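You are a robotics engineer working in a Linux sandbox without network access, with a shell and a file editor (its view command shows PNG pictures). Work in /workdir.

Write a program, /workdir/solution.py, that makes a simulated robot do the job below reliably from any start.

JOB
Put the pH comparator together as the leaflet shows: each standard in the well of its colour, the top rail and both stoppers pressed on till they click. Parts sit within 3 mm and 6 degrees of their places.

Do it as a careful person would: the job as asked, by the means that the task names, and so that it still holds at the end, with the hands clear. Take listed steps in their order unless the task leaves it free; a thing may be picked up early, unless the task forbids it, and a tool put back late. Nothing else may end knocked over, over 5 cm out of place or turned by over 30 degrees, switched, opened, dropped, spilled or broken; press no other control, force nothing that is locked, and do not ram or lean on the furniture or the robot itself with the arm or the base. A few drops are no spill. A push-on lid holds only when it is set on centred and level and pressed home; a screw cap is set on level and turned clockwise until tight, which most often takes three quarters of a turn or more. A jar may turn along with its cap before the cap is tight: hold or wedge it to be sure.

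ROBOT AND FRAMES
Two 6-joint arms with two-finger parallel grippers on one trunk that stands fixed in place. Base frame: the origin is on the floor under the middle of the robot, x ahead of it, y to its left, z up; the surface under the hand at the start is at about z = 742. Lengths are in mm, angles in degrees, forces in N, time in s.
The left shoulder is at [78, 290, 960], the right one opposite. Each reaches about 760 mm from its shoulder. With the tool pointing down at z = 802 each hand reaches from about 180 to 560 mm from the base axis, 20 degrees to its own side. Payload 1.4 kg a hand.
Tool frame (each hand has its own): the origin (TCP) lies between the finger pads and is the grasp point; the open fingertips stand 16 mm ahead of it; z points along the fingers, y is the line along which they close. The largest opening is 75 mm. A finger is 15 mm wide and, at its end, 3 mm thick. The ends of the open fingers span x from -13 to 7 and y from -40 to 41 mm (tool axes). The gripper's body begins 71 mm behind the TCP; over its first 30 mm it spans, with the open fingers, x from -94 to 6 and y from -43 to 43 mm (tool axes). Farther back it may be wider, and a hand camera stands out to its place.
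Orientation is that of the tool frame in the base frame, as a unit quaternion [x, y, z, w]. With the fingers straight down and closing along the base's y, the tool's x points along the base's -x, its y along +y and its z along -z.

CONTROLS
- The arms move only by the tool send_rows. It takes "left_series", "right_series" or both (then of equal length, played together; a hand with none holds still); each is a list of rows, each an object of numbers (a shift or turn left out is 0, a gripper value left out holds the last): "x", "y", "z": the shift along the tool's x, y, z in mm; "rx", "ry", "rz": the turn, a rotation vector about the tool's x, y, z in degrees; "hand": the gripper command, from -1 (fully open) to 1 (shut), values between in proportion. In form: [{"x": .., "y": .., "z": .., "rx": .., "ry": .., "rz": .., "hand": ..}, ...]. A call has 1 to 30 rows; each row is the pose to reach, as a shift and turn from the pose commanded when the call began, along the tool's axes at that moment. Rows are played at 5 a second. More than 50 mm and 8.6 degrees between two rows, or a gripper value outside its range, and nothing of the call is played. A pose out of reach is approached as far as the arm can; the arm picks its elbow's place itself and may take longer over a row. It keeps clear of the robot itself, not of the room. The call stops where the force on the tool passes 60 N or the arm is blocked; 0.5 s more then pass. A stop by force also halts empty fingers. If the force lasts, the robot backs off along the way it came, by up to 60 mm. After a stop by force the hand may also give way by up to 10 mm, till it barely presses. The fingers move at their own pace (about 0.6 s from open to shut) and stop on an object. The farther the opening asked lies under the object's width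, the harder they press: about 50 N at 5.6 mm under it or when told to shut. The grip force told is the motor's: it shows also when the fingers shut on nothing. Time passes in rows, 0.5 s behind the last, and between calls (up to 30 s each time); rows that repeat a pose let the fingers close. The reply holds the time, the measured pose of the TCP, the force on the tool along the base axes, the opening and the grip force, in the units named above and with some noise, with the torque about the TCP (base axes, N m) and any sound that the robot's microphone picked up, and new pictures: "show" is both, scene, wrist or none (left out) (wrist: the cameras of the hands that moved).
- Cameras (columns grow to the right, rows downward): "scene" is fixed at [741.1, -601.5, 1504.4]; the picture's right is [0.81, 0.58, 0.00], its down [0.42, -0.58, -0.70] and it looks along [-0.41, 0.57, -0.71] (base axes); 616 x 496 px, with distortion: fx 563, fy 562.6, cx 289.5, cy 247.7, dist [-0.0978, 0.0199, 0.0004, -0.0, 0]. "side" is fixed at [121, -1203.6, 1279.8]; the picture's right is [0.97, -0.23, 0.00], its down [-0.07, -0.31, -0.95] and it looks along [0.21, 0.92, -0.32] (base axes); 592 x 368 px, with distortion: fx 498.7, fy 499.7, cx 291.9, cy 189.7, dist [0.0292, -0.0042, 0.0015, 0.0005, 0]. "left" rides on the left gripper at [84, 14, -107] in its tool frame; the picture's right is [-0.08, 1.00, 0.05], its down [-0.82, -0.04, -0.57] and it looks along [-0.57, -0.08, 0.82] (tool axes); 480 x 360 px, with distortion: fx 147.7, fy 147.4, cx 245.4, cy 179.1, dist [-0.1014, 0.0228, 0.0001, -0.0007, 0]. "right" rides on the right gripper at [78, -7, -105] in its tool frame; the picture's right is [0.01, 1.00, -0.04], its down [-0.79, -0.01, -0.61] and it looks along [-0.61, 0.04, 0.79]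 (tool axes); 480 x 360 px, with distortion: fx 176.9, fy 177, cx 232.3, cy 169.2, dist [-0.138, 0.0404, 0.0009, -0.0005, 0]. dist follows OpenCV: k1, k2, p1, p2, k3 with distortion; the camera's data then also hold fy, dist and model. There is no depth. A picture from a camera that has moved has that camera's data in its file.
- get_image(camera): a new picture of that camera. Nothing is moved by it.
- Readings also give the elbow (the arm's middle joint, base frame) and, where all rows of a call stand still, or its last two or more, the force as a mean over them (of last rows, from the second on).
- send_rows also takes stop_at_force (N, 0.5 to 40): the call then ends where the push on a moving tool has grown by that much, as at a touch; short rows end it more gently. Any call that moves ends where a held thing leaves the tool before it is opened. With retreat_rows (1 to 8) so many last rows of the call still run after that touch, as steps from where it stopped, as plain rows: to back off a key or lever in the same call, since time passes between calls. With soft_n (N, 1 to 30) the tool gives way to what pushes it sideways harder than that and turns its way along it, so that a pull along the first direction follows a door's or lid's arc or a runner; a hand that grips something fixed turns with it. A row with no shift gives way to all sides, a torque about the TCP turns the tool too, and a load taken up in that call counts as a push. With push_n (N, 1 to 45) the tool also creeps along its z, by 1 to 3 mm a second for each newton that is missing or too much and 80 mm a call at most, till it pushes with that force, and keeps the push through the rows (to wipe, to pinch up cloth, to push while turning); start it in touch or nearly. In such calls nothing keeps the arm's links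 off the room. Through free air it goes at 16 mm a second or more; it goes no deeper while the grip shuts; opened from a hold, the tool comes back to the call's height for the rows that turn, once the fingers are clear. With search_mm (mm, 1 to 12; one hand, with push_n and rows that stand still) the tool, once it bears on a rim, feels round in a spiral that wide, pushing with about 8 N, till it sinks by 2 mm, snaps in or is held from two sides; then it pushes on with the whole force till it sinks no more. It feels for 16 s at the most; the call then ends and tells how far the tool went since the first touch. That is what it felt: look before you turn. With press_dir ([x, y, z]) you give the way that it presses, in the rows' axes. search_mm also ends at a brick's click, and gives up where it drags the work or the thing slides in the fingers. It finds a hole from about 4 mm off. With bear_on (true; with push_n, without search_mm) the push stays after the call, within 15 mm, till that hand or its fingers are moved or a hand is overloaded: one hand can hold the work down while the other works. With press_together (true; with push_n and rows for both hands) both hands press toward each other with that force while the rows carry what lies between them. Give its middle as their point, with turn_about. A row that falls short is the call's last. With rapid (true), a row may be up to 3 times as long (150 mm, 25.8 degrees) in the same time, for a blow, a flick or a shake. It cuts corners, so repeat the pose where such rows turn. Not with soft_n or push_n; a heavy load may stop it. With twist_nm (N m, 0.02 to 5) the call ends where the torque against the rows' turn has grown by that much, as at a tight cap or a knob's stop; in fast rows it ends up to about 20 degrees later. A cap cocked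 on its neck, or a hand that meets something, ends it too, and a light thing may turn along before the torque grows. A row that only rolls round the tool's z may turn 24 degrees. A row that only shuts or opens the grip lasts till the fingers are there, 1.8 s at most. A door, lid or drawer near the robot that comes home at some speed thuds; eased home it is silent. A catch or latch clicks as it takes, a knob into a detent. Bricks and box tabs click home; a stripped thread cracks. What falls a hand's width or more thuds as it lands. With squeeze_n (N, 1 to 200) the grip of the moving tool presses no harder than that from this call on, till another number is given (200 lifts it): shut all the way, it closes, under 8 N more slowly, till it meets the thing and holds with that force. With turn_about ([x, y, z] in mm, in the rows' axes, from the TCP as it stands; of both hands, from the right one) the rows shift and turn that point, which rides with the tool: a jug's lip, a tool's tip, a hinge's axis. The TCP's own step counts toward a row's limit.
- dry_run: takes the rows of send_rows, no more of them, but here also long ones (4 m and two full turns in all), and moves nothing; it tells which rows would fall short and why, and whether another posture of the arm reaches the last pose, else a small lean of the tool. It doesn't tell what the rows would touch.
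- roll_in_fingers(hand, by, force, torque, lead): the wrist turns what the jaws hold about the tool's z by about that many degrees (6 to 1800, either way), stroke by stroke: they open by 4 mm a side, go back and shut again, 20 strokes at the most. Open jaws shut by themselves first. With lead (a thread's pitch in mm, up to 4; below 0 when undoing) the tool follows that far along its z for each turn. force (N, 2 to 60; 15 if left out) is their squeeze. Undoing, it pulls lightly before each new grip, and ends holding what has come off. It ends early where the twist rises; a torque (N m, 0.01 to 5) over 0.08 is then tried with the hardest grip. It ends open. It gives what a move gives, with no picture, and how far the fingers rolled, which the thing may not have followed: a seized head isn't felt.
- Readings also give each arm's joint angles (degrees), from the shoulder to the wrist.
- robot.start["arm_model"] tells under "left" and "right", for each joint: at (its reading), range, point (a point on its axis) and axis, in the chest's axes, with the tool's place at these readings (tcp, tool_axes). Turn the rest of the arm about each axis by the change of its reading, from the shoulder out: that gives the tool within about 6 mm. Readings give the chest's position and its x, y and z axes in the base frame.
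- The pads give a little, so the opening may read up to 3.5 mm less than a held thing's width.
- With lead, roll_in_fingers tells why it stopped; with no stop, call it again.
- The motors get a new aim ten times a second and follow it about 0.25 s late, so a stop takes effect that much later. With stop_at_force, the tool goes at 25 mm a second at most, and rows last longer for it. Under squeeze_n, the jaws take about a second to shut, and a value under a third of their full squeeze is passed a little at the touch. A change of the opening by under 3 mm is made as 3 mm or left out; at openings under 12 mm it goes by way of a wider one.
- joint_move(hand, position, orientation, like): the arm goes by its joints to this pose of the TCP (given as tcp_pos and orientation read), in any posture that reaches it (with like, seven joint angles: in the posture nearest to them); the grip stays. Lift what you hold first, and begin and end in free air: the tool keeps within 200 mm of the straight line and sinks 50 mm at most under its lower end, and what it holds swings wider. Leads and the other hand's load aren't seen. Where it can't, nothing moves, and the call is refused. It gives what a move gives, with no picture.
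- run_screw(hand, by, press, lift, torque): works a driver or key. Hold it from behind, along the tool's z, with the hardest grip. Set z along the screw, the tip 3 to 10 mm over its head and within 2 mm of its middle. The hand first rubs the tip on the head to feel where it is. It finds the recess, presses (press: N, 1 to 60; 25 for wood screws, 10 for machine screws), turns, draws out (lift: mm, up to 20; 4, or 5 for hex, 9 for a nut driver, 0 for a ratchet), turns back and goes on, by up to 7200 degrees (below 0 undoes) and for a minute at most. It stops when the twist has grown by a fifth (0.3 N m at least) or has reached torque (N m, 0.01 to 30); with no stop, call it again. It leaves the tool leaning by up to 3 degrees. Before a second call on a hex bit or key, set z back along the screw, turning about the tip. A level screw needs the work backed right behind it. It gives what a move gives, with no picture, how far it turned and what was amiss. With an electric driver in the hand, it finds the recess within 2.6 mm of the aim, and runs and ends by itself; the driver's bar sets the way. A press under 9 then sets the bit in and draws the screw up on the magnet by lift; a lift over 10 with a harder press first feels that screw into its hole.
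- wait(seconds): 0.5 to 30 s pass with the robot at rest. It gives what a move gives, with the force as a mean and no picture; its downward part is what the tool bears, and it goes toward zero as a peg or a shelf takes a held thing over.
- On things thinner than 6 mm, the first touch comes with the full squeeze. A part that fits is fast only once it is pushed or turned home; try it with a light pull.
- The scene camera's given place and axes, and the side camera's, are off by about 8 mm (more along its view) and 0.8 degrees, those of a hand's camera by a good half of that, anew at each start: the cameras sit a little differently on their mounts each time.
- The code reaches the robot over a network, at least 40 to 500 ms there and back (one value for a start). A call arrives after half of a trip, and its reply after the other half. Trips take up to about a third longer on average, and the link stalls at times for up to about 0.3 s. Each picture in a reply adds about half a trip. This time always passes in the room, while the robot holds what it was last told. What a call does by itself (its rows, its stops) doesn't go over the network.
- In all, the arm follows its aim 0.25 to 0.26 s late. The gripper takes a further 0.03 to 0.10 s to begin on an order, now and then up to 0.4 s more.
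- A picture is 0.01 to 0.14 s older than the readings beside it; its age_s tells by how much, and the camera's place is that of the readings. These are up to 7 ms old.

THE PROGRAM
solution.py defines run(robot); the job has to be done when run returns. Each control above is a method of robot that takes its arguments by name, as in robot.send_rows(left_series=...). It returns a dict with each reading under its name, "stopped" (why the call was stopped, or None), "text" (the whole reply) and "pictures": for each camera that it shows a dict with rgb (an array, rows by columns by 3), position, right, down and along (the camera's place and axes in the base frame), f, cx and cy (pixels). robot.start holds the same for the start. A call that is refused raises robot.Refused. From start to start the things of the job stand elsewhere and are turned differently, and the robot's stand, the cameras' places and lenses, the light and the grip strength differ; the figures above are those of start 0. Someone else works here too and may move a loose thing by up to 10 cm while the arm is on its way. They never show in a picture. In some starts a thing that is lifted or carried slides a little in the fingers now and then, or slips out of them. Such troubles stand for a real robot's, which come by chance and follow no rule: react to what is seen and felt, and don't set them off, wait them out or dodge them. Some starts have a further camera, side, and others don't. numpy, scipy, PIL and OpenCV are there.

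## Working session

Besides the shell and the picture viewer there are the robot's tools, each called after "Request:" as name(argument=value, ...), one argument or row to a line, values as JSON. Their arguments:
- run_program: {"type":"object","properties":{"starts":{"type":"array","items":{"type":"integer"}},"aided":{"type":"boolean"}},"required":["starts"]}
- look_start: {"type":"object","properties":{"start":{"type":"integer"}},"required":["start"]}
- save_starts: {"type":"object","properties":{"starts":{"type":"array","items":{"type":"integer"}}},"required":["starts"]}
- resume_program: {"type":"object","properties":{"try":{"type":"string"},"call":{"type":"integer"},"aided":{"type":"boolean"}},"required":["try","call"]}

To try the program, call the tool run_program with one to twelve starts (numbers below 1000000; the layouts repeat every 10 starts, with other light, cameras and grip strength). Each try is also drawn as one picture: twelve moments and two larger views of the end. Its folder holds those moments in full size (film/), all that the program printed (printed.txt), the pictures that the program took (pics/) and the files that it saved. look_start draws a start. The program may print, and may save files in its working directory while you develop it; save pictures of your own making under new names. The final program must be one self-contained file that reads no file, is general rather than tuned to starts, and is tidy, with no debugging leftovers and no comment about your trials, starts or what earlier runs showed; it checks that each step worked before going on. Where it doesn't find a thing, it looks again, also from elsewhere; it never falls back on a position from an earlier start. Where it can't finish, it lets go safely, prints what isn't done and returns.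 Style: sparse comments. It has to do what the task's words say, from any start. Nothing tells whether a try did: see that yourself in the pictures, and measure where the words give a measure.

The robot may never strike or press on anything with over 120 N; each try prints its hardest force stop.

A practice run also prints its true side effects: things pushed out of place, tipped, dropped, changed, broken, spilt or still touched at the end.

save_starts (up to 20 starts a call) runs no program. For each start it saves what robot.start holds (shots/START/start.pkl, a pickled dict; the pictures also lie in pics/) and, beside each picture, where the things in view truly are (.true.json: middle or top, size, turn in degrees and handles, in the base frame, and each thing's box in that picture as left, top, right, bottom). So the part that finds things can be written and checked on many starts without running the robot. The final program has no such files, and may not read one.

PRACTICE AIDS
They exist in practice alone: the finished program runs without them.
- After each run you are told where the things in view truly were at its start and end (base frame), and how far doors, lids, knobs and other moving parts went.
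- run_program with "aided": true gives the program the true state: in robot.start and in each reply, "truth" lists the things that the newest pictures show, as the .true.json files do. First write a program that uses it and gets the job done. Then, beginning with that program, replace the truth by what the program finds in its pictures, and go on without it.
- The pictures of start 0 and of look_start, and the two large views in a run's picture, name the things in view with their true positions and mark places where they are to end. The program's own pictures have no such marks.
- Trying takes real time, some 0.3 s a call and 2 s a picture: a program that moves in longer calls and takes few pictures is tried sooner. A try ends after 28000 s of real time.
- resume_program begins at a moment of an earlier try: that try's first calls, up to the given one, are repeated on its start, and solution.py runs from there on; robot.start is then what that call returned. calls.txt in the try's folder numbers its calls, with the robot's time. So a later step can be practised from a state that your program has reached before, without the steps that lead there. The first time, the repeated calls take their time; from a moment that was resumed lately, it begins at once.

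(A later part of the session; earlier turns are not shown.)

```bash
cd /workdir && ls && wc -l src/*.py && cat b.sh && cat src/a_geom.py src/b_kit.py
```

```text
__pycache__
b.sh
bias.py
dev
e.py
e2.py
ed.py
fit0.pkl
fl.py
lib.py
mont.py
o.sh
pics
pl.py
rc.py
runs
shots
sl.py
solution.py
src
st.py
start0
t.py
t1.py
t2.py
t3.py
t4.py
tr.py
up.py
v
  196 src/a_geom.py
   43 src/b_kit.py
  199 src/c_vis.py
  153 src/c_wfind.py
  364 src/d_arm.py
  196 src/e_plan.py
  512 src/f_job.py
   21 src/x_exp.py
    1 src/x_full.py
    9 src/x_res.py
   55 src/z_dev.py
 1749 total
cd /workdir; cat src/[a-w]_*.py src/${1:-x_exp}.py src/z_dev.py > solution.py; python3 -m py_compile solution.py
"""Assemble the pH comparator with two soft arms guided by their hand cameras.

All planning is done in the kit's frame: the origin lies on the board under the green well, x points
from the wells to the screen's slot, y toward the red well, z up. The wells are 30 units apart, so a
unit is about a millimetre; each arm measures the true scale along with its own errors.
"""
import itertools

import cv2
import numpy as np
from numpy.linalg import inv, norm
from scipy.linalg import block_diag
from scipy.optimize import linear_sum_assignment
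from scipy.spatial.transform import Rotation

DOWN = np.diag([-1.0, 1.0, -1.0])
UP = np.array([0.0, 0.0, 1.0])


class Trouble(Exception):
    """The job can't go on."""


class Setback(Trouble):
    """A step did not work out, but may do so when tried anew."""


# ---------------------------------------------------------------- geometry

def pose(p=(0, 0, 0), R=np.eye(3)):
    p, R = np.asarray(p, float), np.asarray(R, float)
    T = np.zeros(np.broadcast_shapes(p.shape[:-1], R.shape[:-2]) + (4, 4))
    T[..., :3, :3], T[..., :3, 3], T[..., 3, 3] = R, p, 1
    return T


def apply(T, X):
    return np.asarray(X, float) @ np.swapaxes(T[..., :3, :3], -1, -2) + (T[:3, 3] if T.ndim == 2 else T[..., None, :3, 3])


def turn(vector):
    return cv2.Rodrigues(np.radians(np.asarray(vector, float)))[0]


def about(axis, angle):
    a = np.radians(angle)
    R = np.zeros(np.shape(a) + (3, 3))
    i, j = (axis + 1) % 3, (axis + 2) % 3
    R[..., axis, axis] = 1
    R[..., i, i] = R[..., j, j] = np.cos(a)
    R[..., j, i] = np.sin(a)
    R[..., i, j] = -R[..., j, i]
    return R


def aim(yaw, pitch=0.0, roll=0.0):
    """Tool orientation with the fingers down, swung by pitch toward the heading yaw."""
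    return about(2, yaw) @ about(1, -np.asarray(pitch)) @ about(0, roll) @ DOWN


def nudged(T, v):
    return pose(T[:3, 3] + v[:3], turn(v[3:]) @ T[:3, :3])


def shifted(T, d):
    return pose(T[..., :3, 3] + d, T[..., :3, :3])


def offset(A, B):
    """The shift and turn that take pose B to pose A."""
    return np.r_[A[:3, 3] - B[:3, 3], Rotation.from_matrix(A[:3, :3] @ B[:3, :3].T).as_rotvec(degrees=True)]


def heading(v):
    return np.degrees(np.arctan2(v[..., 1], v[..., 0]))


def tilt(T):
    return np.degrees(np.arccos(np.clip(T[..., 2, 2], -1, 1)))


def wrap(a, period=360):
    return (a + period / 2) % period - period / 2


def grid(*axes):
    return np.array(list(itertools.product(*axes)), float).T


def jacobian(f, x, h=1e-3):
    r = f(x)
    return r, np.array([(f(x + h * e) - r) / h for e in np.eye(len(x))]).T


def circle(centre, r, n):
    """Edge samples: each row holds a point and the edge's direction there."""
    a = (np.arange(n) + 0.5) * 2 * np.pi / n
    return np.c_[centre + r * np.c_[np.cos(a), np.sin(a), 0 * a], -np.sin(a), np.cos(a), 0 * a]


def line(a, b, spacing):
    a, d = np.array(a, float), np.subtract(b, a)
    n = max(1, int(round(norm(d) / spacing)))
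    return np.c_[a + (np.arange(n)[:, None] + 0.5) / n * d, np.tile(d / norm(d), (n, 1))]


def rectangle(x0, x1, y0, y1, z, spacing):
    c = [(x0, y0, z), (x1, y0, z), (x1, y1, z), (x0, y1, z)]
    return np.concatenate([line(c[i - 1], c[i], spacing) for i in range(4)])


class Box:
    def __init__(self, x0, x1, y0, y1, z0, z1):
        self.lo, self.hi = np.array([x0, y0, z0], float), np.array([x1, y1, z1], float)

    def distance(self, X):
        d = np.maximum(self.lo - X, X - self.hi)
        return norm(np.maximum(d, 0), axis=-1) + np.minimum(d.max(-1), 0)

    def hides(self, eye, X, grow):
        d = eye - X + 1e-9
        a, b = (self.lo - grow - X) / d, (self.hi + grow - X) / d
        return np.maximum(np.minimum(a, b).max(-1), 0) < np.minimum(np.maximum(a, b).min(-1), 1)

    def edges(self, eye, spacing):
        (x0, y0, z0), (x1, y1, z1) = self.lo, self.hi
        return np.concatenate([rectangle(x0, x1, y0, y1, z, spacing) for z in (z0, z1)]
                              + [line((x, y, z0), (x, y, z1), spacing) for x in (x0, x1) for y in (y0, y1)])


class Cylinder:
    def __init__(self, r, z0, z1, y=0.0):
        self.r, self.z0, self.z1, self.c = r, z0, z1, np.array([0.0, y])
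        self.lo, self.hi = np.array([-r, y - r, z0]), np.array([r, y + r, z1])

    def distance(self, X):
        a = norm(X[..., :2] - self.c, axis=-1) - self.r
        b = np.maximum(self.z0 - X[..., 2], X[..., 2] - self.z1)
        return np.hypot(np.maximum(a, 0), np.maximum(b, 0)) + np.minimum(np.maximum(a, b), 0)

    def hides(self, eye, X, grow):
        d = eye - X + 1e-9
        a, b = (self.z0 - grow - X[..., 2]) / d[..., 2], (self.z1 + grow - X[..., 2]) / d[..., 2]
        lo, hi = np.maximum(np.minimum(a, b), 0), np.minimum(np.maximum(a, b), 1)
        e, d = X[..., :2] - self.c, d[..., :2]
        t = np.clip(-(e * d).sum(-1) / (d * d).sum(-1), lo, hi)
        return (lo < hi) & (norm(e + t[..., None] * d, axis=-1) < self.r + grow)

    def edges(self, eye, spacing):
        out = [circle((*self.c, z), self.r, max(8, int(6.3 * self.r / spacing))) for z in (self.z0, self.z1)]
        d = eye[:2] - self.c
        for side in (-1, 1):
            a = np.arctan2(d[1], d[0]) + side * np.arccos(min(1, self.r / (norm(d) + 1e-9)))
            e = self.c + self.r * np.array([np.cos(a), np.sin(a)])
            out.append(line((*e, self.z0), (*e, self.z1), spacing))
        return np.concatenate(out)


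class Thing:
    """A rigid body of boxes and cylinders; T is its pose, or None while it is not found."""

    def __init__(self, name, solids, marks=(), spacing=2.5, T=None):
        self.name, self.kind = name, name.split()[-1]
        self.solids, self.marks, self.spacing, self.T = solids, list(marks), spacing, T
        self.radius, self.length, self.height = np.max([s.hi for s in solids], axis=0)
        self.round = self.radius == self.length
        self.feet = np.outer((-1, 1), (0, self.length - self.radius, 0))
        self.corners = grid((-self.radius, self.radius), (-self.length, self.length), (0, self.height)).T

    @property
    def middle(self):
        return apply(self.T, UP * self.height / 2)

    def half_width(self, direction):
        """Half of what it measures between pads that close along a direction of its own frame."""
        return self.radius if abs(direction[2]) < 0.5 else (self.height - self.solids[0].lo[2]) / 2

    def at(self, T):
        return Thing(self.name, self.solids, self.marks, self.spacing, T)

    def distance(self, X):
        X = apply(inv(self.T), X)
        return np.min([s.distance(X) for s in self.solids], axis=0)

    def hides(self, eye, X, grow):
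        back = inv(self.T)
        eye, X = apply(back, eye), apply(back, X)
        return np.any([s.hides(eye, X, grow) for s in self.solids], axis=0)

    def edges(self, eye):
        """The edge samples, in the body's own frame, that it doesn't hide from eye."""
        eye = apply(inv(self.T), eye)
        E = np.concatenate([s.edges(eye, self.spacing) for s in self.solids] + self.marks)
        return E[~np.any([s.hides(eye, E[:, :3], -0.25) for s in self.solids], axis=0)]


# ---------------------------------------------------------------- the kit

HUES = {"purple": 279, "blue": 227, "teal": 180, "green": 117, "yellow": 49, "orange": 20, "red": 358}
RINGS = np.array([(0, 30 * i, 26.0) for i in range(-3, 4)])
TABLE_Z = -7.7
BOARD = Box(-194.1, 113.1, -354.3, 354.3, TABLE_Z, 0)
# The racks, cell holder, rail rests and screen clips that are part of the board.
RACKS = Thing(
    "work board",
    [Box(-171.1, 25.1, 284.8, 313.2, 0, 14.4), Box(-171.1, -30.8, 224.1, 252.5, 0, 14.4),
     Box(-98.7, -0.3, -217.7, -184.5, 0, 12.7)]
    + [Box(-156.9, -119.9, y - 5.6, y + 5.6, 0, 11.4) for y in (98.2, -60.9)]
    + [Box(-165.5, -148.1, y - 7.2, y + 7.2, 0, 16) for y in (-179.7, -310.4)],
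    [circle((56.1 * k - 157.2, y, 14.4), 7.4, 10) for y, n in ((299, 4), (238.3, 3)) for k in range(n)]
    + [circle((x, -201.1, 12.7), 9.7, 12) for x in (-82.3, -16.8)] + [rectangle(-194.1, 113.1, -354.3, 354.3, 0, 14)],
    spacing=7, T=pose())
BLOCK = Thing(
    "comparator block",
    [Box(-58.8, -17.6, -126.1, 126.1, 0, 20), Box(-17.6, 27.1, -126.1, 126.1, 0, 25.5),
     Cylinder(8.1, 25.5, 66.4, -116.1), Cylinder(8.1, 25.5, 66.4, 116.1)],
    [circle(c, r, n) for c in RINGS for r, n in ((7.0, 12), (11.1, 16))]
    + [circle((-40.3, y, 20), r, 16) for y, r in ((-67.4, 13.4), (14.9, 9.6), (74.8, 9.6))]
    + [circle((0, y, 66.4), 4.1, 8) for y in (-116.1, 116.1)]
    + [rectangle(13.2, 17.7, -101.9, 101.9, 25.5, 10), line((-10.6, -105, 26), (-10.6, 105, 26), 10)],
    spacing=7, T=pose())
OVER_Z, SAFE_Z = 74, 95
SHAPES = {
    "screen": ([Box(-1.85, 1.85, -100.5, 100.5, 0, 56.1)], [], 5),
    "standard": ([Cylinder(6.85, 1, 44.5), Cylinder(6.95, 44.5, 57.2)], [], 2.5),
    "rail": ([Box(-9.15, 9.15, -125, 125, 8.7, 20.2), Cylinder(3.7, 0, 8.7, -116.1), Cylinder(3.7, 0, 8.7, 116.1)], [], 4),
    "cell": ([Cylinder(9.2, 0, 48.3)], [], 2.5),
    "stopper": ([Cylinder(7.3, 0, 7.2), Cylinder(10.15, 7.2, 18.5)], [], 2.5),
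    "bottle": ([Cylinder(12.8, 0, 36.6), Cylinder(7.25, 41.8, 54.1)], [], 2.5),
}
# Heights at which a part may come to rest on the parts that were put in before it.
PERCHES = {"rail": (56, 64), "stopper": (49.5, 55.8)}

# The finger's outline, station by station: z, x from, x to, thickness (tool frame, mm).
FINGER = np.array([[16, -2, 6, 2.5], [5, -10, 6, 4.5], [-6, -18, 6, 7], [-35, -39, 7, 16],
                   [-53, -55, 7, 23], [-60, -90, 7, 24], [-71, -90, 7, 24]])
TIP = np.array([2.0, 0, 16])
```

```bash
cd /workdir && cat src/f_job.py | head -520
```

```text
# ---------------------------------------------------------------- the job

# The parts in the leaflet's order: name, where its foot ends, and the height of the opening it enters.
STEPS = ([("opal screen", (15.45, 0, 7.5), 25.5)]
         + [(name + " standard", (0, ring[1], 7.5), 26) for name, ring in zip(HUES, RINGS)]
         + [("top rail", (0, 0, 57.5), 66.4)]
         + [(name + " cell", (-40.3, y, 7.5), 20) for name, y in (("middle", 14.9), ("outer", 74.8))]
         + [(name + " stopper", (-40.3, y, 49), 55.8) for name, y in (("middle", 14.9), ("outer", 74.8))]
         + [("indicator bottle", (-40.3, -67.4, 7.5), 20)])


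# Where to aim, try by try, when a part doesn't go in: along the way that the hand leans, and across it.
AIMS = [(0, 0), (-0.9, 0.3), (0.1, -0.9), (0.1, 0.9), (1.2, 0), (-2.1, 0), (-0.4, -1.8), (-0.4, 1.8), (2.6, 0), (0, 0), (-3.4, 0)]
# The share of its edges that a part must show to count as seen in its seat.
PROOF = {"screen": 0.38, "standard": 0.38, "rail": 0.42, "cell": 0.235, "stopper": 0.38, "bottle": 0.3}


class Attempt:
    """One try at getting the held part into a spot, guided by a picture taken just over it."""

    def __init__(self, arm, spot, entry, view):
        self.arm, self.part, self.spot, self.entry, self.view = arm, arm.held, spot, entry, view
        self.leaning = spot.depth > 0 and not self.part.round and tilt(entry) > 1

    def miss(self):
        """Where the part's feet are, from where they are to end."""
        T = inv(self.spot.T) @ nudged(self.arm.tool, self.view.error) @ self.view.grip
        return apply(T, self.part.feet) - apply(self.entry, self.part.feet)

    def tool(self, P):
        """The tool pose that has the part at the opening, moved by P."""
        return nudged(self.spot.T @ pose(self.spot.depth * UP) @ P @ self.entry @ inv(self.view.grip), -self.view.error)

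    def poise(self, T, tolerance):
        self.arm.settle(T, apply(self.view.grip, self.part.feet), tolerance, 7)
        print('at', self.miss()[:2 - self.part.round].ravel().round(1), end=' ')  # DBG

    def lower(self, height, enough):
        """Lower the part toward a height. True if it gets under enough."""
        arm, start, drop = self.arm, self.arm.tool, self.miss()[:, 2].mean() - height
        for more in (0, 2, 4):
            if arm.snapped or more and (self.miss()[:, 2].max() < enough or arm.force[2] > 3):
                break
            arm.move(shifted(start, -(drop + more) * UP), pace=3)
        print('then', self.miss()[:2 - self.part.round].ravel().round(1), round(self.spot.depth), arm.force, end=' ')  # DBG
        return self.miss()[:, 2].max() < enough + 1.5 * self.leaning

    def thread(self, aside, farther):
        """Rub one corner of the screen into the slot, slide it to the slot's end and swing the other one in."""
        arm, depth, inward = self.arm, self.spot.depth, 3.5 + farther
        end = np.sign(self.spot.T[:3, 1] @ (apply(arm.tool, -170 * UP) - self.spot.T[:3, 3]))
        corner = np.array([0, end * self.part.length, 0])

        def tool(x, y, z, lean, dip):
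            return self.tool(pose(corner + (x, -end * y, z), about(1, lean) @ about(0, -end * dip)) @ pose(-corner))

        first, last, lean = 0.9 + aside, -6.5, min(0, tilt(self.entry) - 7)
        if not self.leaning and arm.room(tool(last, inward, -4, lean, 2.2)) < 4:
            first, last, lean = -1.4 + aside, 4, 7
        if tilt(self.entry) > 10:
            self.poise(tool(first, farther / 4, 3, 0, 0), 0.9)
            arm.move(tool(first, 0, -2.5, 0, 0), tool(last, 0, -3, 0, -0.7), tool(-1.5, 0, -3.5, 0, -0.7), pace=2)
            print('rub', self.miss().ravel().round(1), end=' ')  # DBG
            return (abs(self.miss()).max(0) < (1.4, 1.8, depth + 1.5)).all()
        self.poise(tool(first, inward, 3, lean, 2.2), 1.1)
        arm.move(tool(first, inward, -2.5, lean, 2.2), tool(last, inward, -4, lean, 2.2), tool(0, inward, self.leaning - 5, 0, 2.2), pace=2)
        print('way', round(lean), self.miss().ravel().round(1), end=' ')  # DBG
        for pull in (4, 8):
            if self.miss()[:, 2].min() < depth - 1.5 < self.miss()[:, 2].max():
                arm.move(tool(0, farther - pull, self.leaning - 5, 0, 2.2), tool(0, farther - pull, -7, 0, -pull / 8), tool(0, farther, -7, 0, 0), pace=2)
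                print('pull', self.miss().ravel().round(1), end=' ')  # DBG
        return self.miss()[:, 2].max() < depth - 1.5

    def enter(self, along, across):
        """Aim off the middle by so much along and across the hand's heading and go down. True if the part is in."""
        depth, T = self.spot.depth, self.tool(pose(3 * UP))
        if self.part.kind == "screen" and self.spot is self.part.seat:
            inside = self.thread(across, -2.5 * along)
        else:
            along -= 0.9 if self.part.round else 0.3
            self.poise(shifted(T, along * np.cross(T[:3, 1], UP) + across * T[:3, 1] * [1, 1, 0]), 0.8 if depth else 2)
            if not depth:
                return self.lower(-1.5, 0.5) or self.miss()[:, 2].min() < 7
            if self.leaning:
                return self.lower(depth - 2, depth - 0.7) and abs(self.miss()[:, :2]).max() < 1.4
            inside = self.lower(depth - 5.5, depth - 2.5)
        return inside and (self.leaning or self.lower(-3, 2) or self.miss()[:, 2].mean() < max(depth / 2, 5.5))


class Job:
    def __init__(self, robot):
        self.robot = robot
        self.arms = [Arm(robot, side) for side in ("left", "right")]
        self.parts = [Thing(name, *SHAPES[name.split()[-1]]) for name, _, _ in STEPS]
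        self.block = BLOCK.at(pose())
        self.block.spread = np.diag([0.3, 0.3, 0.1]) ** 2
        for part, (_, foot, mouth) in zip(self.parts, STEPS):
            leans = pose(R=about(1, -np.arange(0, 1 if part.round else 28, 3)))
            part.seat = Spot(self.block, pose(foot), mouth - foot[2], leans[:, None] @ turns(part))
        self.active, self.seated = None, []

    def others(self, part=None):
        return [RACKS, self.block] + [p for p in self.parts if p is not part and p.T is not None]

    def look(self, arm):
        if self.block.distance(arm.tool[:3, 3]) < 70 and len(arm.sightings) > 8:
            self.block.spread = np.diag([2, 2, 0.7]) ** 2
        view = arm.look(self.block, self.others()[2:])
        for part in self.seated:
            part.T = part.seat.T
        return view

    def use(self, arm):
        if self.active is not arm:
            if self.active:
                self.active.rise()
                self.active.park()
            self.active = arm
            if arm:
                arm.park()

    def view_from(self, choices):
        """A picture from the cheapest of the (cost, arm, tool pose) choices that can be reached."""
        for _, arm, T in sorted(choices, key=lambda choice: choice[0])[:20:5]:
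            try:
                self.use(arm)
                arm.travel(arm.above(T, SAFE_Z), None if arm.held else 75)
                return self.look(arm)
            except Setback as setback:
                print(setback)
        raise Trouble("no hand gets to where it can look")

    # -- finding things

    def find_block(self):
        """The kit's rough place in the base frame, from a fixed camera or else from a hand's first picture."""
        first = self.robot.start["pictures"]
        for camera in [camera for camera in ("scene", "side", "left", "right") if camera in first]:
            pictures = first if camera in ("left", "right") else self.robot.get_image(camera=camera)["pictures"]
            view = View(pictures[camera])
            rings = find_rings(view, (520, 0, 772), 480, range(-40, 41, 2))
            if rings:
                X = view.on_plane(np.array(list(rings.values())), 772)
                step, middle = np.polyfit(np.array(list(rings)) - 3, X, 1)
                return pose(middle - 26 * UP, about(2, heading(step) - 90))
        raise Trouble("no camera shows the block")

    def calibrate(self, arm):
        """Look at the block from postures as unlike each other as can be."""
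        self.use(arm)
        T, eye, _ = arm.viewpoints(RINGS[3] - [15, 0, 0], (170, 200, 240, 280), (-25, 0, 25), (-25, 0, 25))
        far = norm(eye - RINGS[3], axis=1)
        keep = (far < max(330, far.min() + 90)) & (T[:, 2, 3] > SAFE_Z + 40)
        T, far = T[keep], far[keep]
        q = arm.joints_for(T) * [2, 1, 0.7, 1, 1.5, 0.7]
        novelty = -far - 4 * abs(q[:, 5])
        taken, views = [], []
        while len(arm.sightings) < 8:
            if len(taken) == 16:
                raise Trouble(f"the {arm.side} hand's camera can't make out the block")
            taken.append(novelty.argmax())
            try:
                arm.move(T[taken[-1]])
                views.append(self.look(arm))
            except Setback:
                arm.sync()
            novelty = np.min([norm(q - q[k], axis=1) for k in taken], axis=0) - 0.15 * far - 999 * (arm.room(T) < 4)
        return [view for view in views if view.support]

    def scan(self, targets, height=235):
        """Pictures of the targets, each from the arm that gets nearest over it."""
        shots = {arm: [] for arm in sorted(self.arms, key=lambda arm: arm is not self.active)}
        for target in np.array(targets, float):
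            choices = []
            for arm in shots:
                T, eye, angles = arm.viewpoints(target, (height,))
                cost = norm(eye[:, :2] - target[:2], axis=1) + abs(angles[:, 0]) + 4 * abs(angles[:, 2] - 10)
                choices += [(c + 60 * (arm is not self.active), arm, t) for c, t in zip(cost, T)]
            if choices:
                shots[min(choices, key=lambda choice: choice[0])[1]].append(choices)
        return [self.view_from(choices) for each in shots.values() for choices in each]

    def recognise(self, views, lo, hi, fallen):
        """Give poses to the parts that have none, from the views of the region between two corners."""
        xs, ys = np.arange(max(lo[0], -290), min(hi[0], 148)), np.arange(lo[1], hi[1])
        for kind in ("rail", "screen", "bottle", "standard", "stopper", "cell"):
            wanted = [p for p in self.parts if p.kind == kind and p.T is None]
            for _, T, near in candidates(wanted[0], views, self.others(), xs, ys, fallen or kind == "stopper") if wanted else ():
                if wanted and is_free(wanted[0].at(T), self.others()) and looks_right(wanted[0].at(T), near, self.others()):
                    part = wanted.pop(0)
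                    part.hue, part.T = colour(near, part.at(T), 0.65 * part.height, self.others())[0], T
        sort_standards([p for p in self.parts if p.kind == "standard" and p not in self.seated])

    def survey(self, views, fallen):
        targets = [(x, y, 20) for k, y in enumerate(range(-420, 400, 125)) for x in (30, -90, -200)[::(-1) ** k]]
        self.recognise(views + self.scan(targets), (-290, -560), (170, 480), fallen)

    def prepare(self):
        for arm in self.arms:
            arm.park()
        kit = self.find_block()
        views = []
        for arm in self.arms:
            arm.kit = kit
            views += self.calibrate(arm)
        self.survey(views, fallen=False)
        for part in self.parts:
            if part.T is None:
                self.search(part)

    def search(self, part):
        """Find a part anew, first near its last place and then everywhere."""
        views = []
        if part.T is not None:
            (x, y, _), part.T = part.middle, None
            views = self.scan([(np.clip(x + dx, -210, 90), y + dy, 20) for dx, dy in ((0, 0), (70, 80), (70, -80), (-70, -80), (-70, 80))])
            self.recognise(views, (x - 230, y - 260), (x + 230, y + 260), fallen=True)
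        if part.T is None:
            self.survey(views, fallen=True)
        if part.T is None:
            raise Trouble(f"the {part.name} is nowhere to be seen")
        print('found', part.middle.round(), round(tilt(part.T)), round(heading(part.T[:3, 1]) - 90))  # DBG

    def face_block(self, eye):
        """A picture of the block from about that point of its frame; failing that, from higher up."""
        for rise in (0, 70, 140):
            choices = []
            for arm in [arm for arm in self.arms if arm.held] or self.arms:
                T, eyes, angles = arm.viewpoints(apply(self.block.T, (0, eye[1] / 2, 45)), range(150, 301, 25), sides=(-15, 0, 15))
                cost = norm(eyes - apply(self.block.T, eye) - rise * UP, axis=1) + abs(angles[:, 2] - 10)
                choices += [(c + 40 * (arm is not self.active), arm, t) for c, t in zip(cost, T)]
            view = self.view_from(choices)
            if view.support:
                return view
        raise Trouble("the block can't be made out")

    # -- carrying

    def confirm(self, part, view):
        """Update a loose part's pose from a close view. False if it doesn't show there."""
        doubt = (3, 3, 0, 0, 0, 3) if part.round else (3, 0.2, 0.3, 0, 0, 1)
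        guesses = [((x, y, 0, 0, 0, 0), doubt, 0.05 * bool(x or y)) for x in (-6, 0, 6) for y in (0, -6, 6)[:1 + 2 * part.round]]
        T, support = refit(part, [view], self.others(part), pose(part.middle, about(2, heading(part.T[:3, 1]) - 90)), guesses)
        print('check', offset(T, part.T)[[0, 1, 5]].round(1), round(support, 2), round(view.support, 2), end=' ')  # DBG
        moved = norm(apply(T, part.feet) - apply(part.T, part.feet), axis=1).max()
        part.T = T
        return support > 0.22 + 0.015 * moved and (part.round or moved < 4)

    def pick(self, arm, part, T, gap):
        self.use(arm)
        arm.grip = inv(T) @ part.T
        over = arm.above(shifted(T, 35 * UP), OVER_Z)
        arm.travel(over, gap)
        arm.settle(over, [TIP], 2)
        view = self.look(arm)
        if not self.confirm(part, view):
            raise Setback("it isn't where it was")
        T = nudged(part.T @ inv(arm.grip), -view.error)
        arm.move(shifted(T, 20 * UP), pace=15)
        if not arm.settle(T, [TIP], 1.3, 7):
            raise Setback("the fingers don't get down round it")
        arm.fingers(0)
        if not arm.clasps(part):
            arm.fingers(gap)
            raise Setback("it wasn't between the fingers")
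        # The pads centre and align the part; what the hand is off along them stays.
        off = offset(inv(nudged(arm.tool, view.error)) @ part.T @ inv(arm.grip), pose())
        print('gap', arm.gap, 'off', off[:3].round(1))  # DBG
        arm.held, arm.grip = part, nudged(pose(), off * [1, 0, 1, 0, 1, 0]) @ arm.grip
        arm.shift(30 * UP, 8)

    def in_hand(self, arm):
        """A picture that tells where the block is and how the part sits between the fingers."""
        part, view = arm.held, self.look(arm)
        guesses = [((0, y, 0, 0, 0, 0), (0.5, 1, 0.5, 0.7, 0.5, 0.5), 0.02 * abs(y)) for y in (0, -1.5, 1.5)]
        guesses += [((*way * slide, 0, 0, 0), (1, 1, 1, 0.7, 0.5, 0.5), 0.08)
                    for way in (UP, -view.tool[2, :3]) for slide in (2.5, 5) if part.round]
        slide = slid_by(view, part.at(view.tool @ arm.grip)) if part.kind == "standard" else 0
        guesses += [((*-slide * arm.grip[:3, 2], 0, 0, 0), (1, 1, 1, 0.7, 0.5, 0.5), 0)] * bool(slide > 2.5)
        T, support = refit(part.at(view.tool @ arm.grip), [view], self.others(part), view.tool, guesses)
        view.grip = inv(view.tool) @ T
        print('\n  in hand', offset(view.grip @ inv(arm.grip), pose()).round(1), round(support, 2), round(view.support, 2), end=' ')  # DBG
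        return view

    def line_up(self, arm, spot):
        """Bring the held part over a spot, following the block if that was moved. Returns the entry to use."""
        for _ in range(3):
            (cost,), (entry,) = landings(arm, arm.held, spot, inv(arm.grip)[None], self.others(arm.held))
            if cost == np.inf:
                break
            print('  lean', round(tilt(entry)), end=' ')  # DBG
            planned, T = spot.T, spot.T @ entry @ inv(arm.grip)
            arm.travel(shifted(T, spot.over * UP))
            arm.settle(shifted(T, spot.over * UP), apply(arm.grip, arm.held.feet), 2)
            view = self.look(arm)
            if spot.base is RACKS or view.support and norm(offset(spot.T, planned)) < 8:
                arm.move(shifted(T, (spot.depth + 14) * UP), pace=10)
                return entry
            self.face_block((-100, 0, 220))
            if not arm.held:
                break
        raise Setback("it can't be lined up with its place")

    def regrip(self, arm, entry):
        """Stand the screen on the wells between loosened fingers, so that it is held level at a known height."""
        part, goal = arm.held, self.block.T @ pose(RINGS[3] - (2, 0, 0)) @ entry
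        T = goal @ inv(arm.grip)
        arm.move(shifted(T, 25 * UP), shifted(T, -UP), pace=4)
        arm.held = None
        arm.fingers(13)
        arm.move(T, pace=2)
        arm.fingers(0)
        if not arm.clasps(part):
            raise Setback("it got away from the fingers")
        arm.held, arm.grip = part, nudged(pose(), offset(inv(arm.tool) @ T, pose()) * [1, 0, 1, 0, 1, 0]) @ arm.grip
        print('regrip', offset(inv(arm.tool) @ T, pose()).round(1), end=' ')  # DBG
        arm.shift(14 * UP, 8)
        arm.move(shifted(part.seat.T @ entry @ inv(arm.grip), (part.seat.depth + 14) * UP), pace=8)

    def put(self, arm, spot):
        """Set the held part into a spot and let go."""
        part, entry = arm.held, self.line_up(arm, spot)
        for k, (along, across) in enumerate(AIMS):
            view = self.in_hand(arm)
            attempt = Attempt(arm, spot, entry, view)
            if abs(attempt.miss()[:, :2]).max() > 15 or not (view.support or spot.base is RACKS):
                raise Setback("its place is no longer under it")
            if attempt.enter(along, across) or arm.snapped:
                break
            # A touch well over the opening shows that the part has slid in the fingers.
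            early = attempt.miss()[:, 2].min() - spot.depth
            arm.shift((14 - min(early, 0)) * UP, 8)
            if part.kind == "screen":
                if spot is part.seat and (early > 3.5 or k in (3, 7)):
                    self.regrip(arm, entry)
            elif early > 3:
                arm.grip = shifted(view.grip, -min(early - 1, 15) * view.tool[2, :3])
        else:
            raise Setback("it won't go in")
        print('\n  released, block', offset(self.block.T, pose())[[0, 1, 5]].round(1))  # DBG
        arm.held, part.T = None, spot.T @ spot.rest
        arm.fingers(arm.gap + 7 + attempt.leaning * tilt(entry) / 6)
        if attempt.leaning and not arm.snapped:
            arm.shift(spot.T[:3, 0] * (3 - entry[0, 2] * (part.height - 8)), 2)
        elif abs(arm.tool[2, 1]) > 0.25:
            arm.shift(-18 * arm.tool[:3, 2], 3)
        arm.rise()

    def carry(self, part):
        """Take a part to its seat or a stage nearer; one that won't go in is set aside to be taken anew."""
        cost, target, arm, T, gap = route(self.arms, part, part.seat, self.others(part))
        if cost == np.inf:
            return self.shove(part)
        print(part.name, arm.side, round(180 - tilt(T)), round(cost), 'relay' * (target is not part.seat), end=' ')  # DBG
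        self.pick(arm, part, T, gap)
        for spot in [target, *standing_spots(part, self.block, self.others(part)), *lying_spots(part, self.others(part)), target, target]:
            try:
                self.put(arm, spot)
                return self.search(part) if spot.base is RACKS else None
            except Setback as setback:
                print('!!', setback)  # DBG
                if not arm.held:
                    raise
        raise Trouble(f"the {part.name} can't be set down")

    # -- pressing and pushing

    def poke(self, point, things, shifts=()):
        """Bring shut fingertips to a point given in the block's frame."""
        planned = self.block.T
        arm, T = best_poke(self.arms, apply(planned, point), things, shifts)
        self.use(arm)
        arm.travel(shifted(T, 22 * UP), 0)
        view = self.look(arm)
        if not view.support or norm(offset(self.block.T, planned)) > 8:
            raise Setback("the block isn't where it was")
        arm.settle(nudged(self.block.T @ inv(planned) @ T, -view.error), [TIP], 1.2, 9)
        return arm

    def press(self, part, y, lift, force):
        """Press on a part that sits lift over its seat."""
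        arm = self.poke(apply(part.seat.local, (0, y, part.height + lift + 4)), self.others())
        arm.shunned.append(arm.q)
        arm.shift(-6 * UP, 3)
        arm.press(TIP, force)
        arm.rise()

    def push(self, part, way, length):
        """Push a part in a level direction with the fingertips."""
        corners, stroke = apply(part.T, part.corners), (length + 5) * way
        point = part.middle - way * (np.ptp(corners @ way) / 2 + 9)
        point[2] = corners[:, 2].min() + 6 if part.round else corners[:, 2].max() - 6
        passed = [thing.at(shifted(thing.T, -k * stroke)) for thing in self.others(part) for k in (0, 0.33, 0.67, 1)]
        arm = self.poke(apply(inv(self.block.T), point), [part, *passed], [stroke])
        arm.shift(stroke, 1.5 + length / 20)
        arm.shift(-10 * way, 4)
        arm.rise()

    def shove(self, part):
        """Slide a part out from beside whatever keeps the fingers off it."""
        things = self.others(part)
        ends = np.outer((0.15, 0.85), UP) * part.height if part.round else part.feet + 0.75 * part.height * UP
        core = apply(part.T, np.linspace(*ends, 25))
        room = min(part.radius, *(thing.distance(core).min() for thing in things)) - 2
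        ways = about(2, heading(part.T[:3, 1]) + np.arange(0, 360, 30 if part.round else 180))[:, :, 0]
        for length, way in itertools.product((30, 45, 60, 75), ways):
            swept = core + np.linspace(0, length + 12, 20)[:, None, None] * way
            if (all(thing.distance(swept).min() > room for thing in things)
                    and easy_to_take(self.arms, part.at(shifted(part.T, length * way)), things)):
                try:
                    self.push(part, way, length + 8)
                    return self.search(part)
                except Setback as setback:
                    print(f"{part.name}: {setback}")
        raise Setback("no hand can take it from there")

    def seat_fit(self, part, views):
        """The pose in which a part is seen in its seat or just over it, or None."""
        levels = np.linspace(0, part.seat.depth, int(part.seat.depth / 4) + 2)
        doubt = (0.2, 0.2, 1, 0, 0, 0) if part.round else (0.2, 2, 1, 0.5, 0, 0)
        guesses = [((0, 0, (a + b) / 2, np.degrees((b - a) / 2 / part.length), 0, 0), doubt, 0.03 * bool(a or b))
                   for a, b in (zip(levels, levels) if part.round else itertools.product(levels, levels))]
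        T, support = refit(part.at(part.seat.T), views, self.others(part), part.seat.T, guesses)
        print('  lifts', apply(inv(part.seat.T) @ T, part.feet)[:, 2].round(1), round(support, 2), round(views[-1].support, 2))  # DBG
        return T if support > PROOF[part.kind] else None

    def secure(self, part):
        """See that a part sits right in its seat, help it down if not, and press it till it clicks if it is meant to."""
        y, clicks = part.seat.local[1, 3], part.kind in ("rail", "stopper")
        for k in range(8):
            if clicks and any(arm.snapped for arm in self.arms):
                return self.seated.append(part)
            T = self.seat_fit(part, [self.look(self.active)]) if part.round and not k else None
            if T is None or T[2, 3] > part.seat.T[2, 3] + 2.5:
                T = self.seat_fit(part, [self.face_block(eye) for eye in ((-110, y - 50, 230), (-110, y + 50, 180))])
            if T is None:
                raise Setback("it isn't in its place")
            part.T, lifts = T, apply(inv(part.seat.T) @ T, part.feet)[:, 2]
            end = np.sign(lifts[1] - lifts[0])
            if not clicks and lifts.max() < 3:
                return self.seated.append(part)
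            try:
                if part.kind == "screen" and lifts.max() > part.seat.depth - 4 > lifts.min():
                    self.push(part, -end * part.seat.T[:3, 1], 9 + k)
                elif clicks and lifts.max() < 4.5:
                    self.press(part, (0, 0.6, -0.6)[k % 3] * part.feet[1, 1], lifts.max(), 48)
                elif k < 2:
                    self.press(part, 0.5 * end * part.feet[1, 1], lifts.max(), 8)
                else:
                    return
            except Setback as setback:
                print(f"{part.name}: {setback}")

    def fit(self, part):
        for arm in self.arms:
            arm.snapped, arm.shunned = False, []
        lost = False
        for _ in range(10):
            if lost or part.T is None:
                self.search(part)
            lost = False
            for step in self.carry, self.secure:
                try:
                    if step == self.carry or norm((part.T - part.seat.T)[:2, 3]) < 8:
                        step(part)
                except Setback as setback:
                    print(f"{part.name}: {setback}")
                    self.active.shunned.append(self.active.q)
                    lost = True
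            if part in self.seated:
                part.T = part.seat.T
                return
        raise Trouble(f"the {part.name} couldn't be put in")


    def inspect(self):
        """The parts that are not seen in their seats. The screen is hidden by now."""
        views = [self.face_block((-150, y, 170)) for y in (-90, 0, 90)]
        fits = {part: self.seat_fit(part, views) for part in self.seated if part.kind != "screen"}
        return [part for part, T in fits.items() if T is None or T[2, 3] > part.seat.T[2, 3] + 3]

    def withdraw(self):
        """Set down what is still held on a free part of the board, and draw back."""
        arm = self.active
        if arm and arm.held:
            for place in open_places(self.others(arm.held), 30, 10):
                T = pose(place + (arm.hang(arm.tool) + 1) * UP, arm.tool[:3, :3])
                if arm.room(T) > 3:
                    arm.travel(T)
                    break
            arm.held = None
            arm.fingers(arm.gap + 12)
        self.use(None)


def run(robot):
    job, unsure = Job(robot), []
    DEV['job'] = job  # DBG
    try:
        job.prepare()
        for part in job.parts:
            job.fit(part)
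        unsure = job.inspect()
    except Trouble as trouble:
        print(f"Stopped: {trouble}.")
    try:
        job.withdraw()
    except Trouble as trouble:
        print(f"The hands may not be clear: {trouble}.")
    undone = [part.name for part in job.parts if part in unsure or part not in job.seated]
    print("Not in place: " + ", ".join(undone) if undone else "The comparator is put together.")
    DEV['summary'] = ' '.join(undone[:2]) or 'DONE'  # DBG
```

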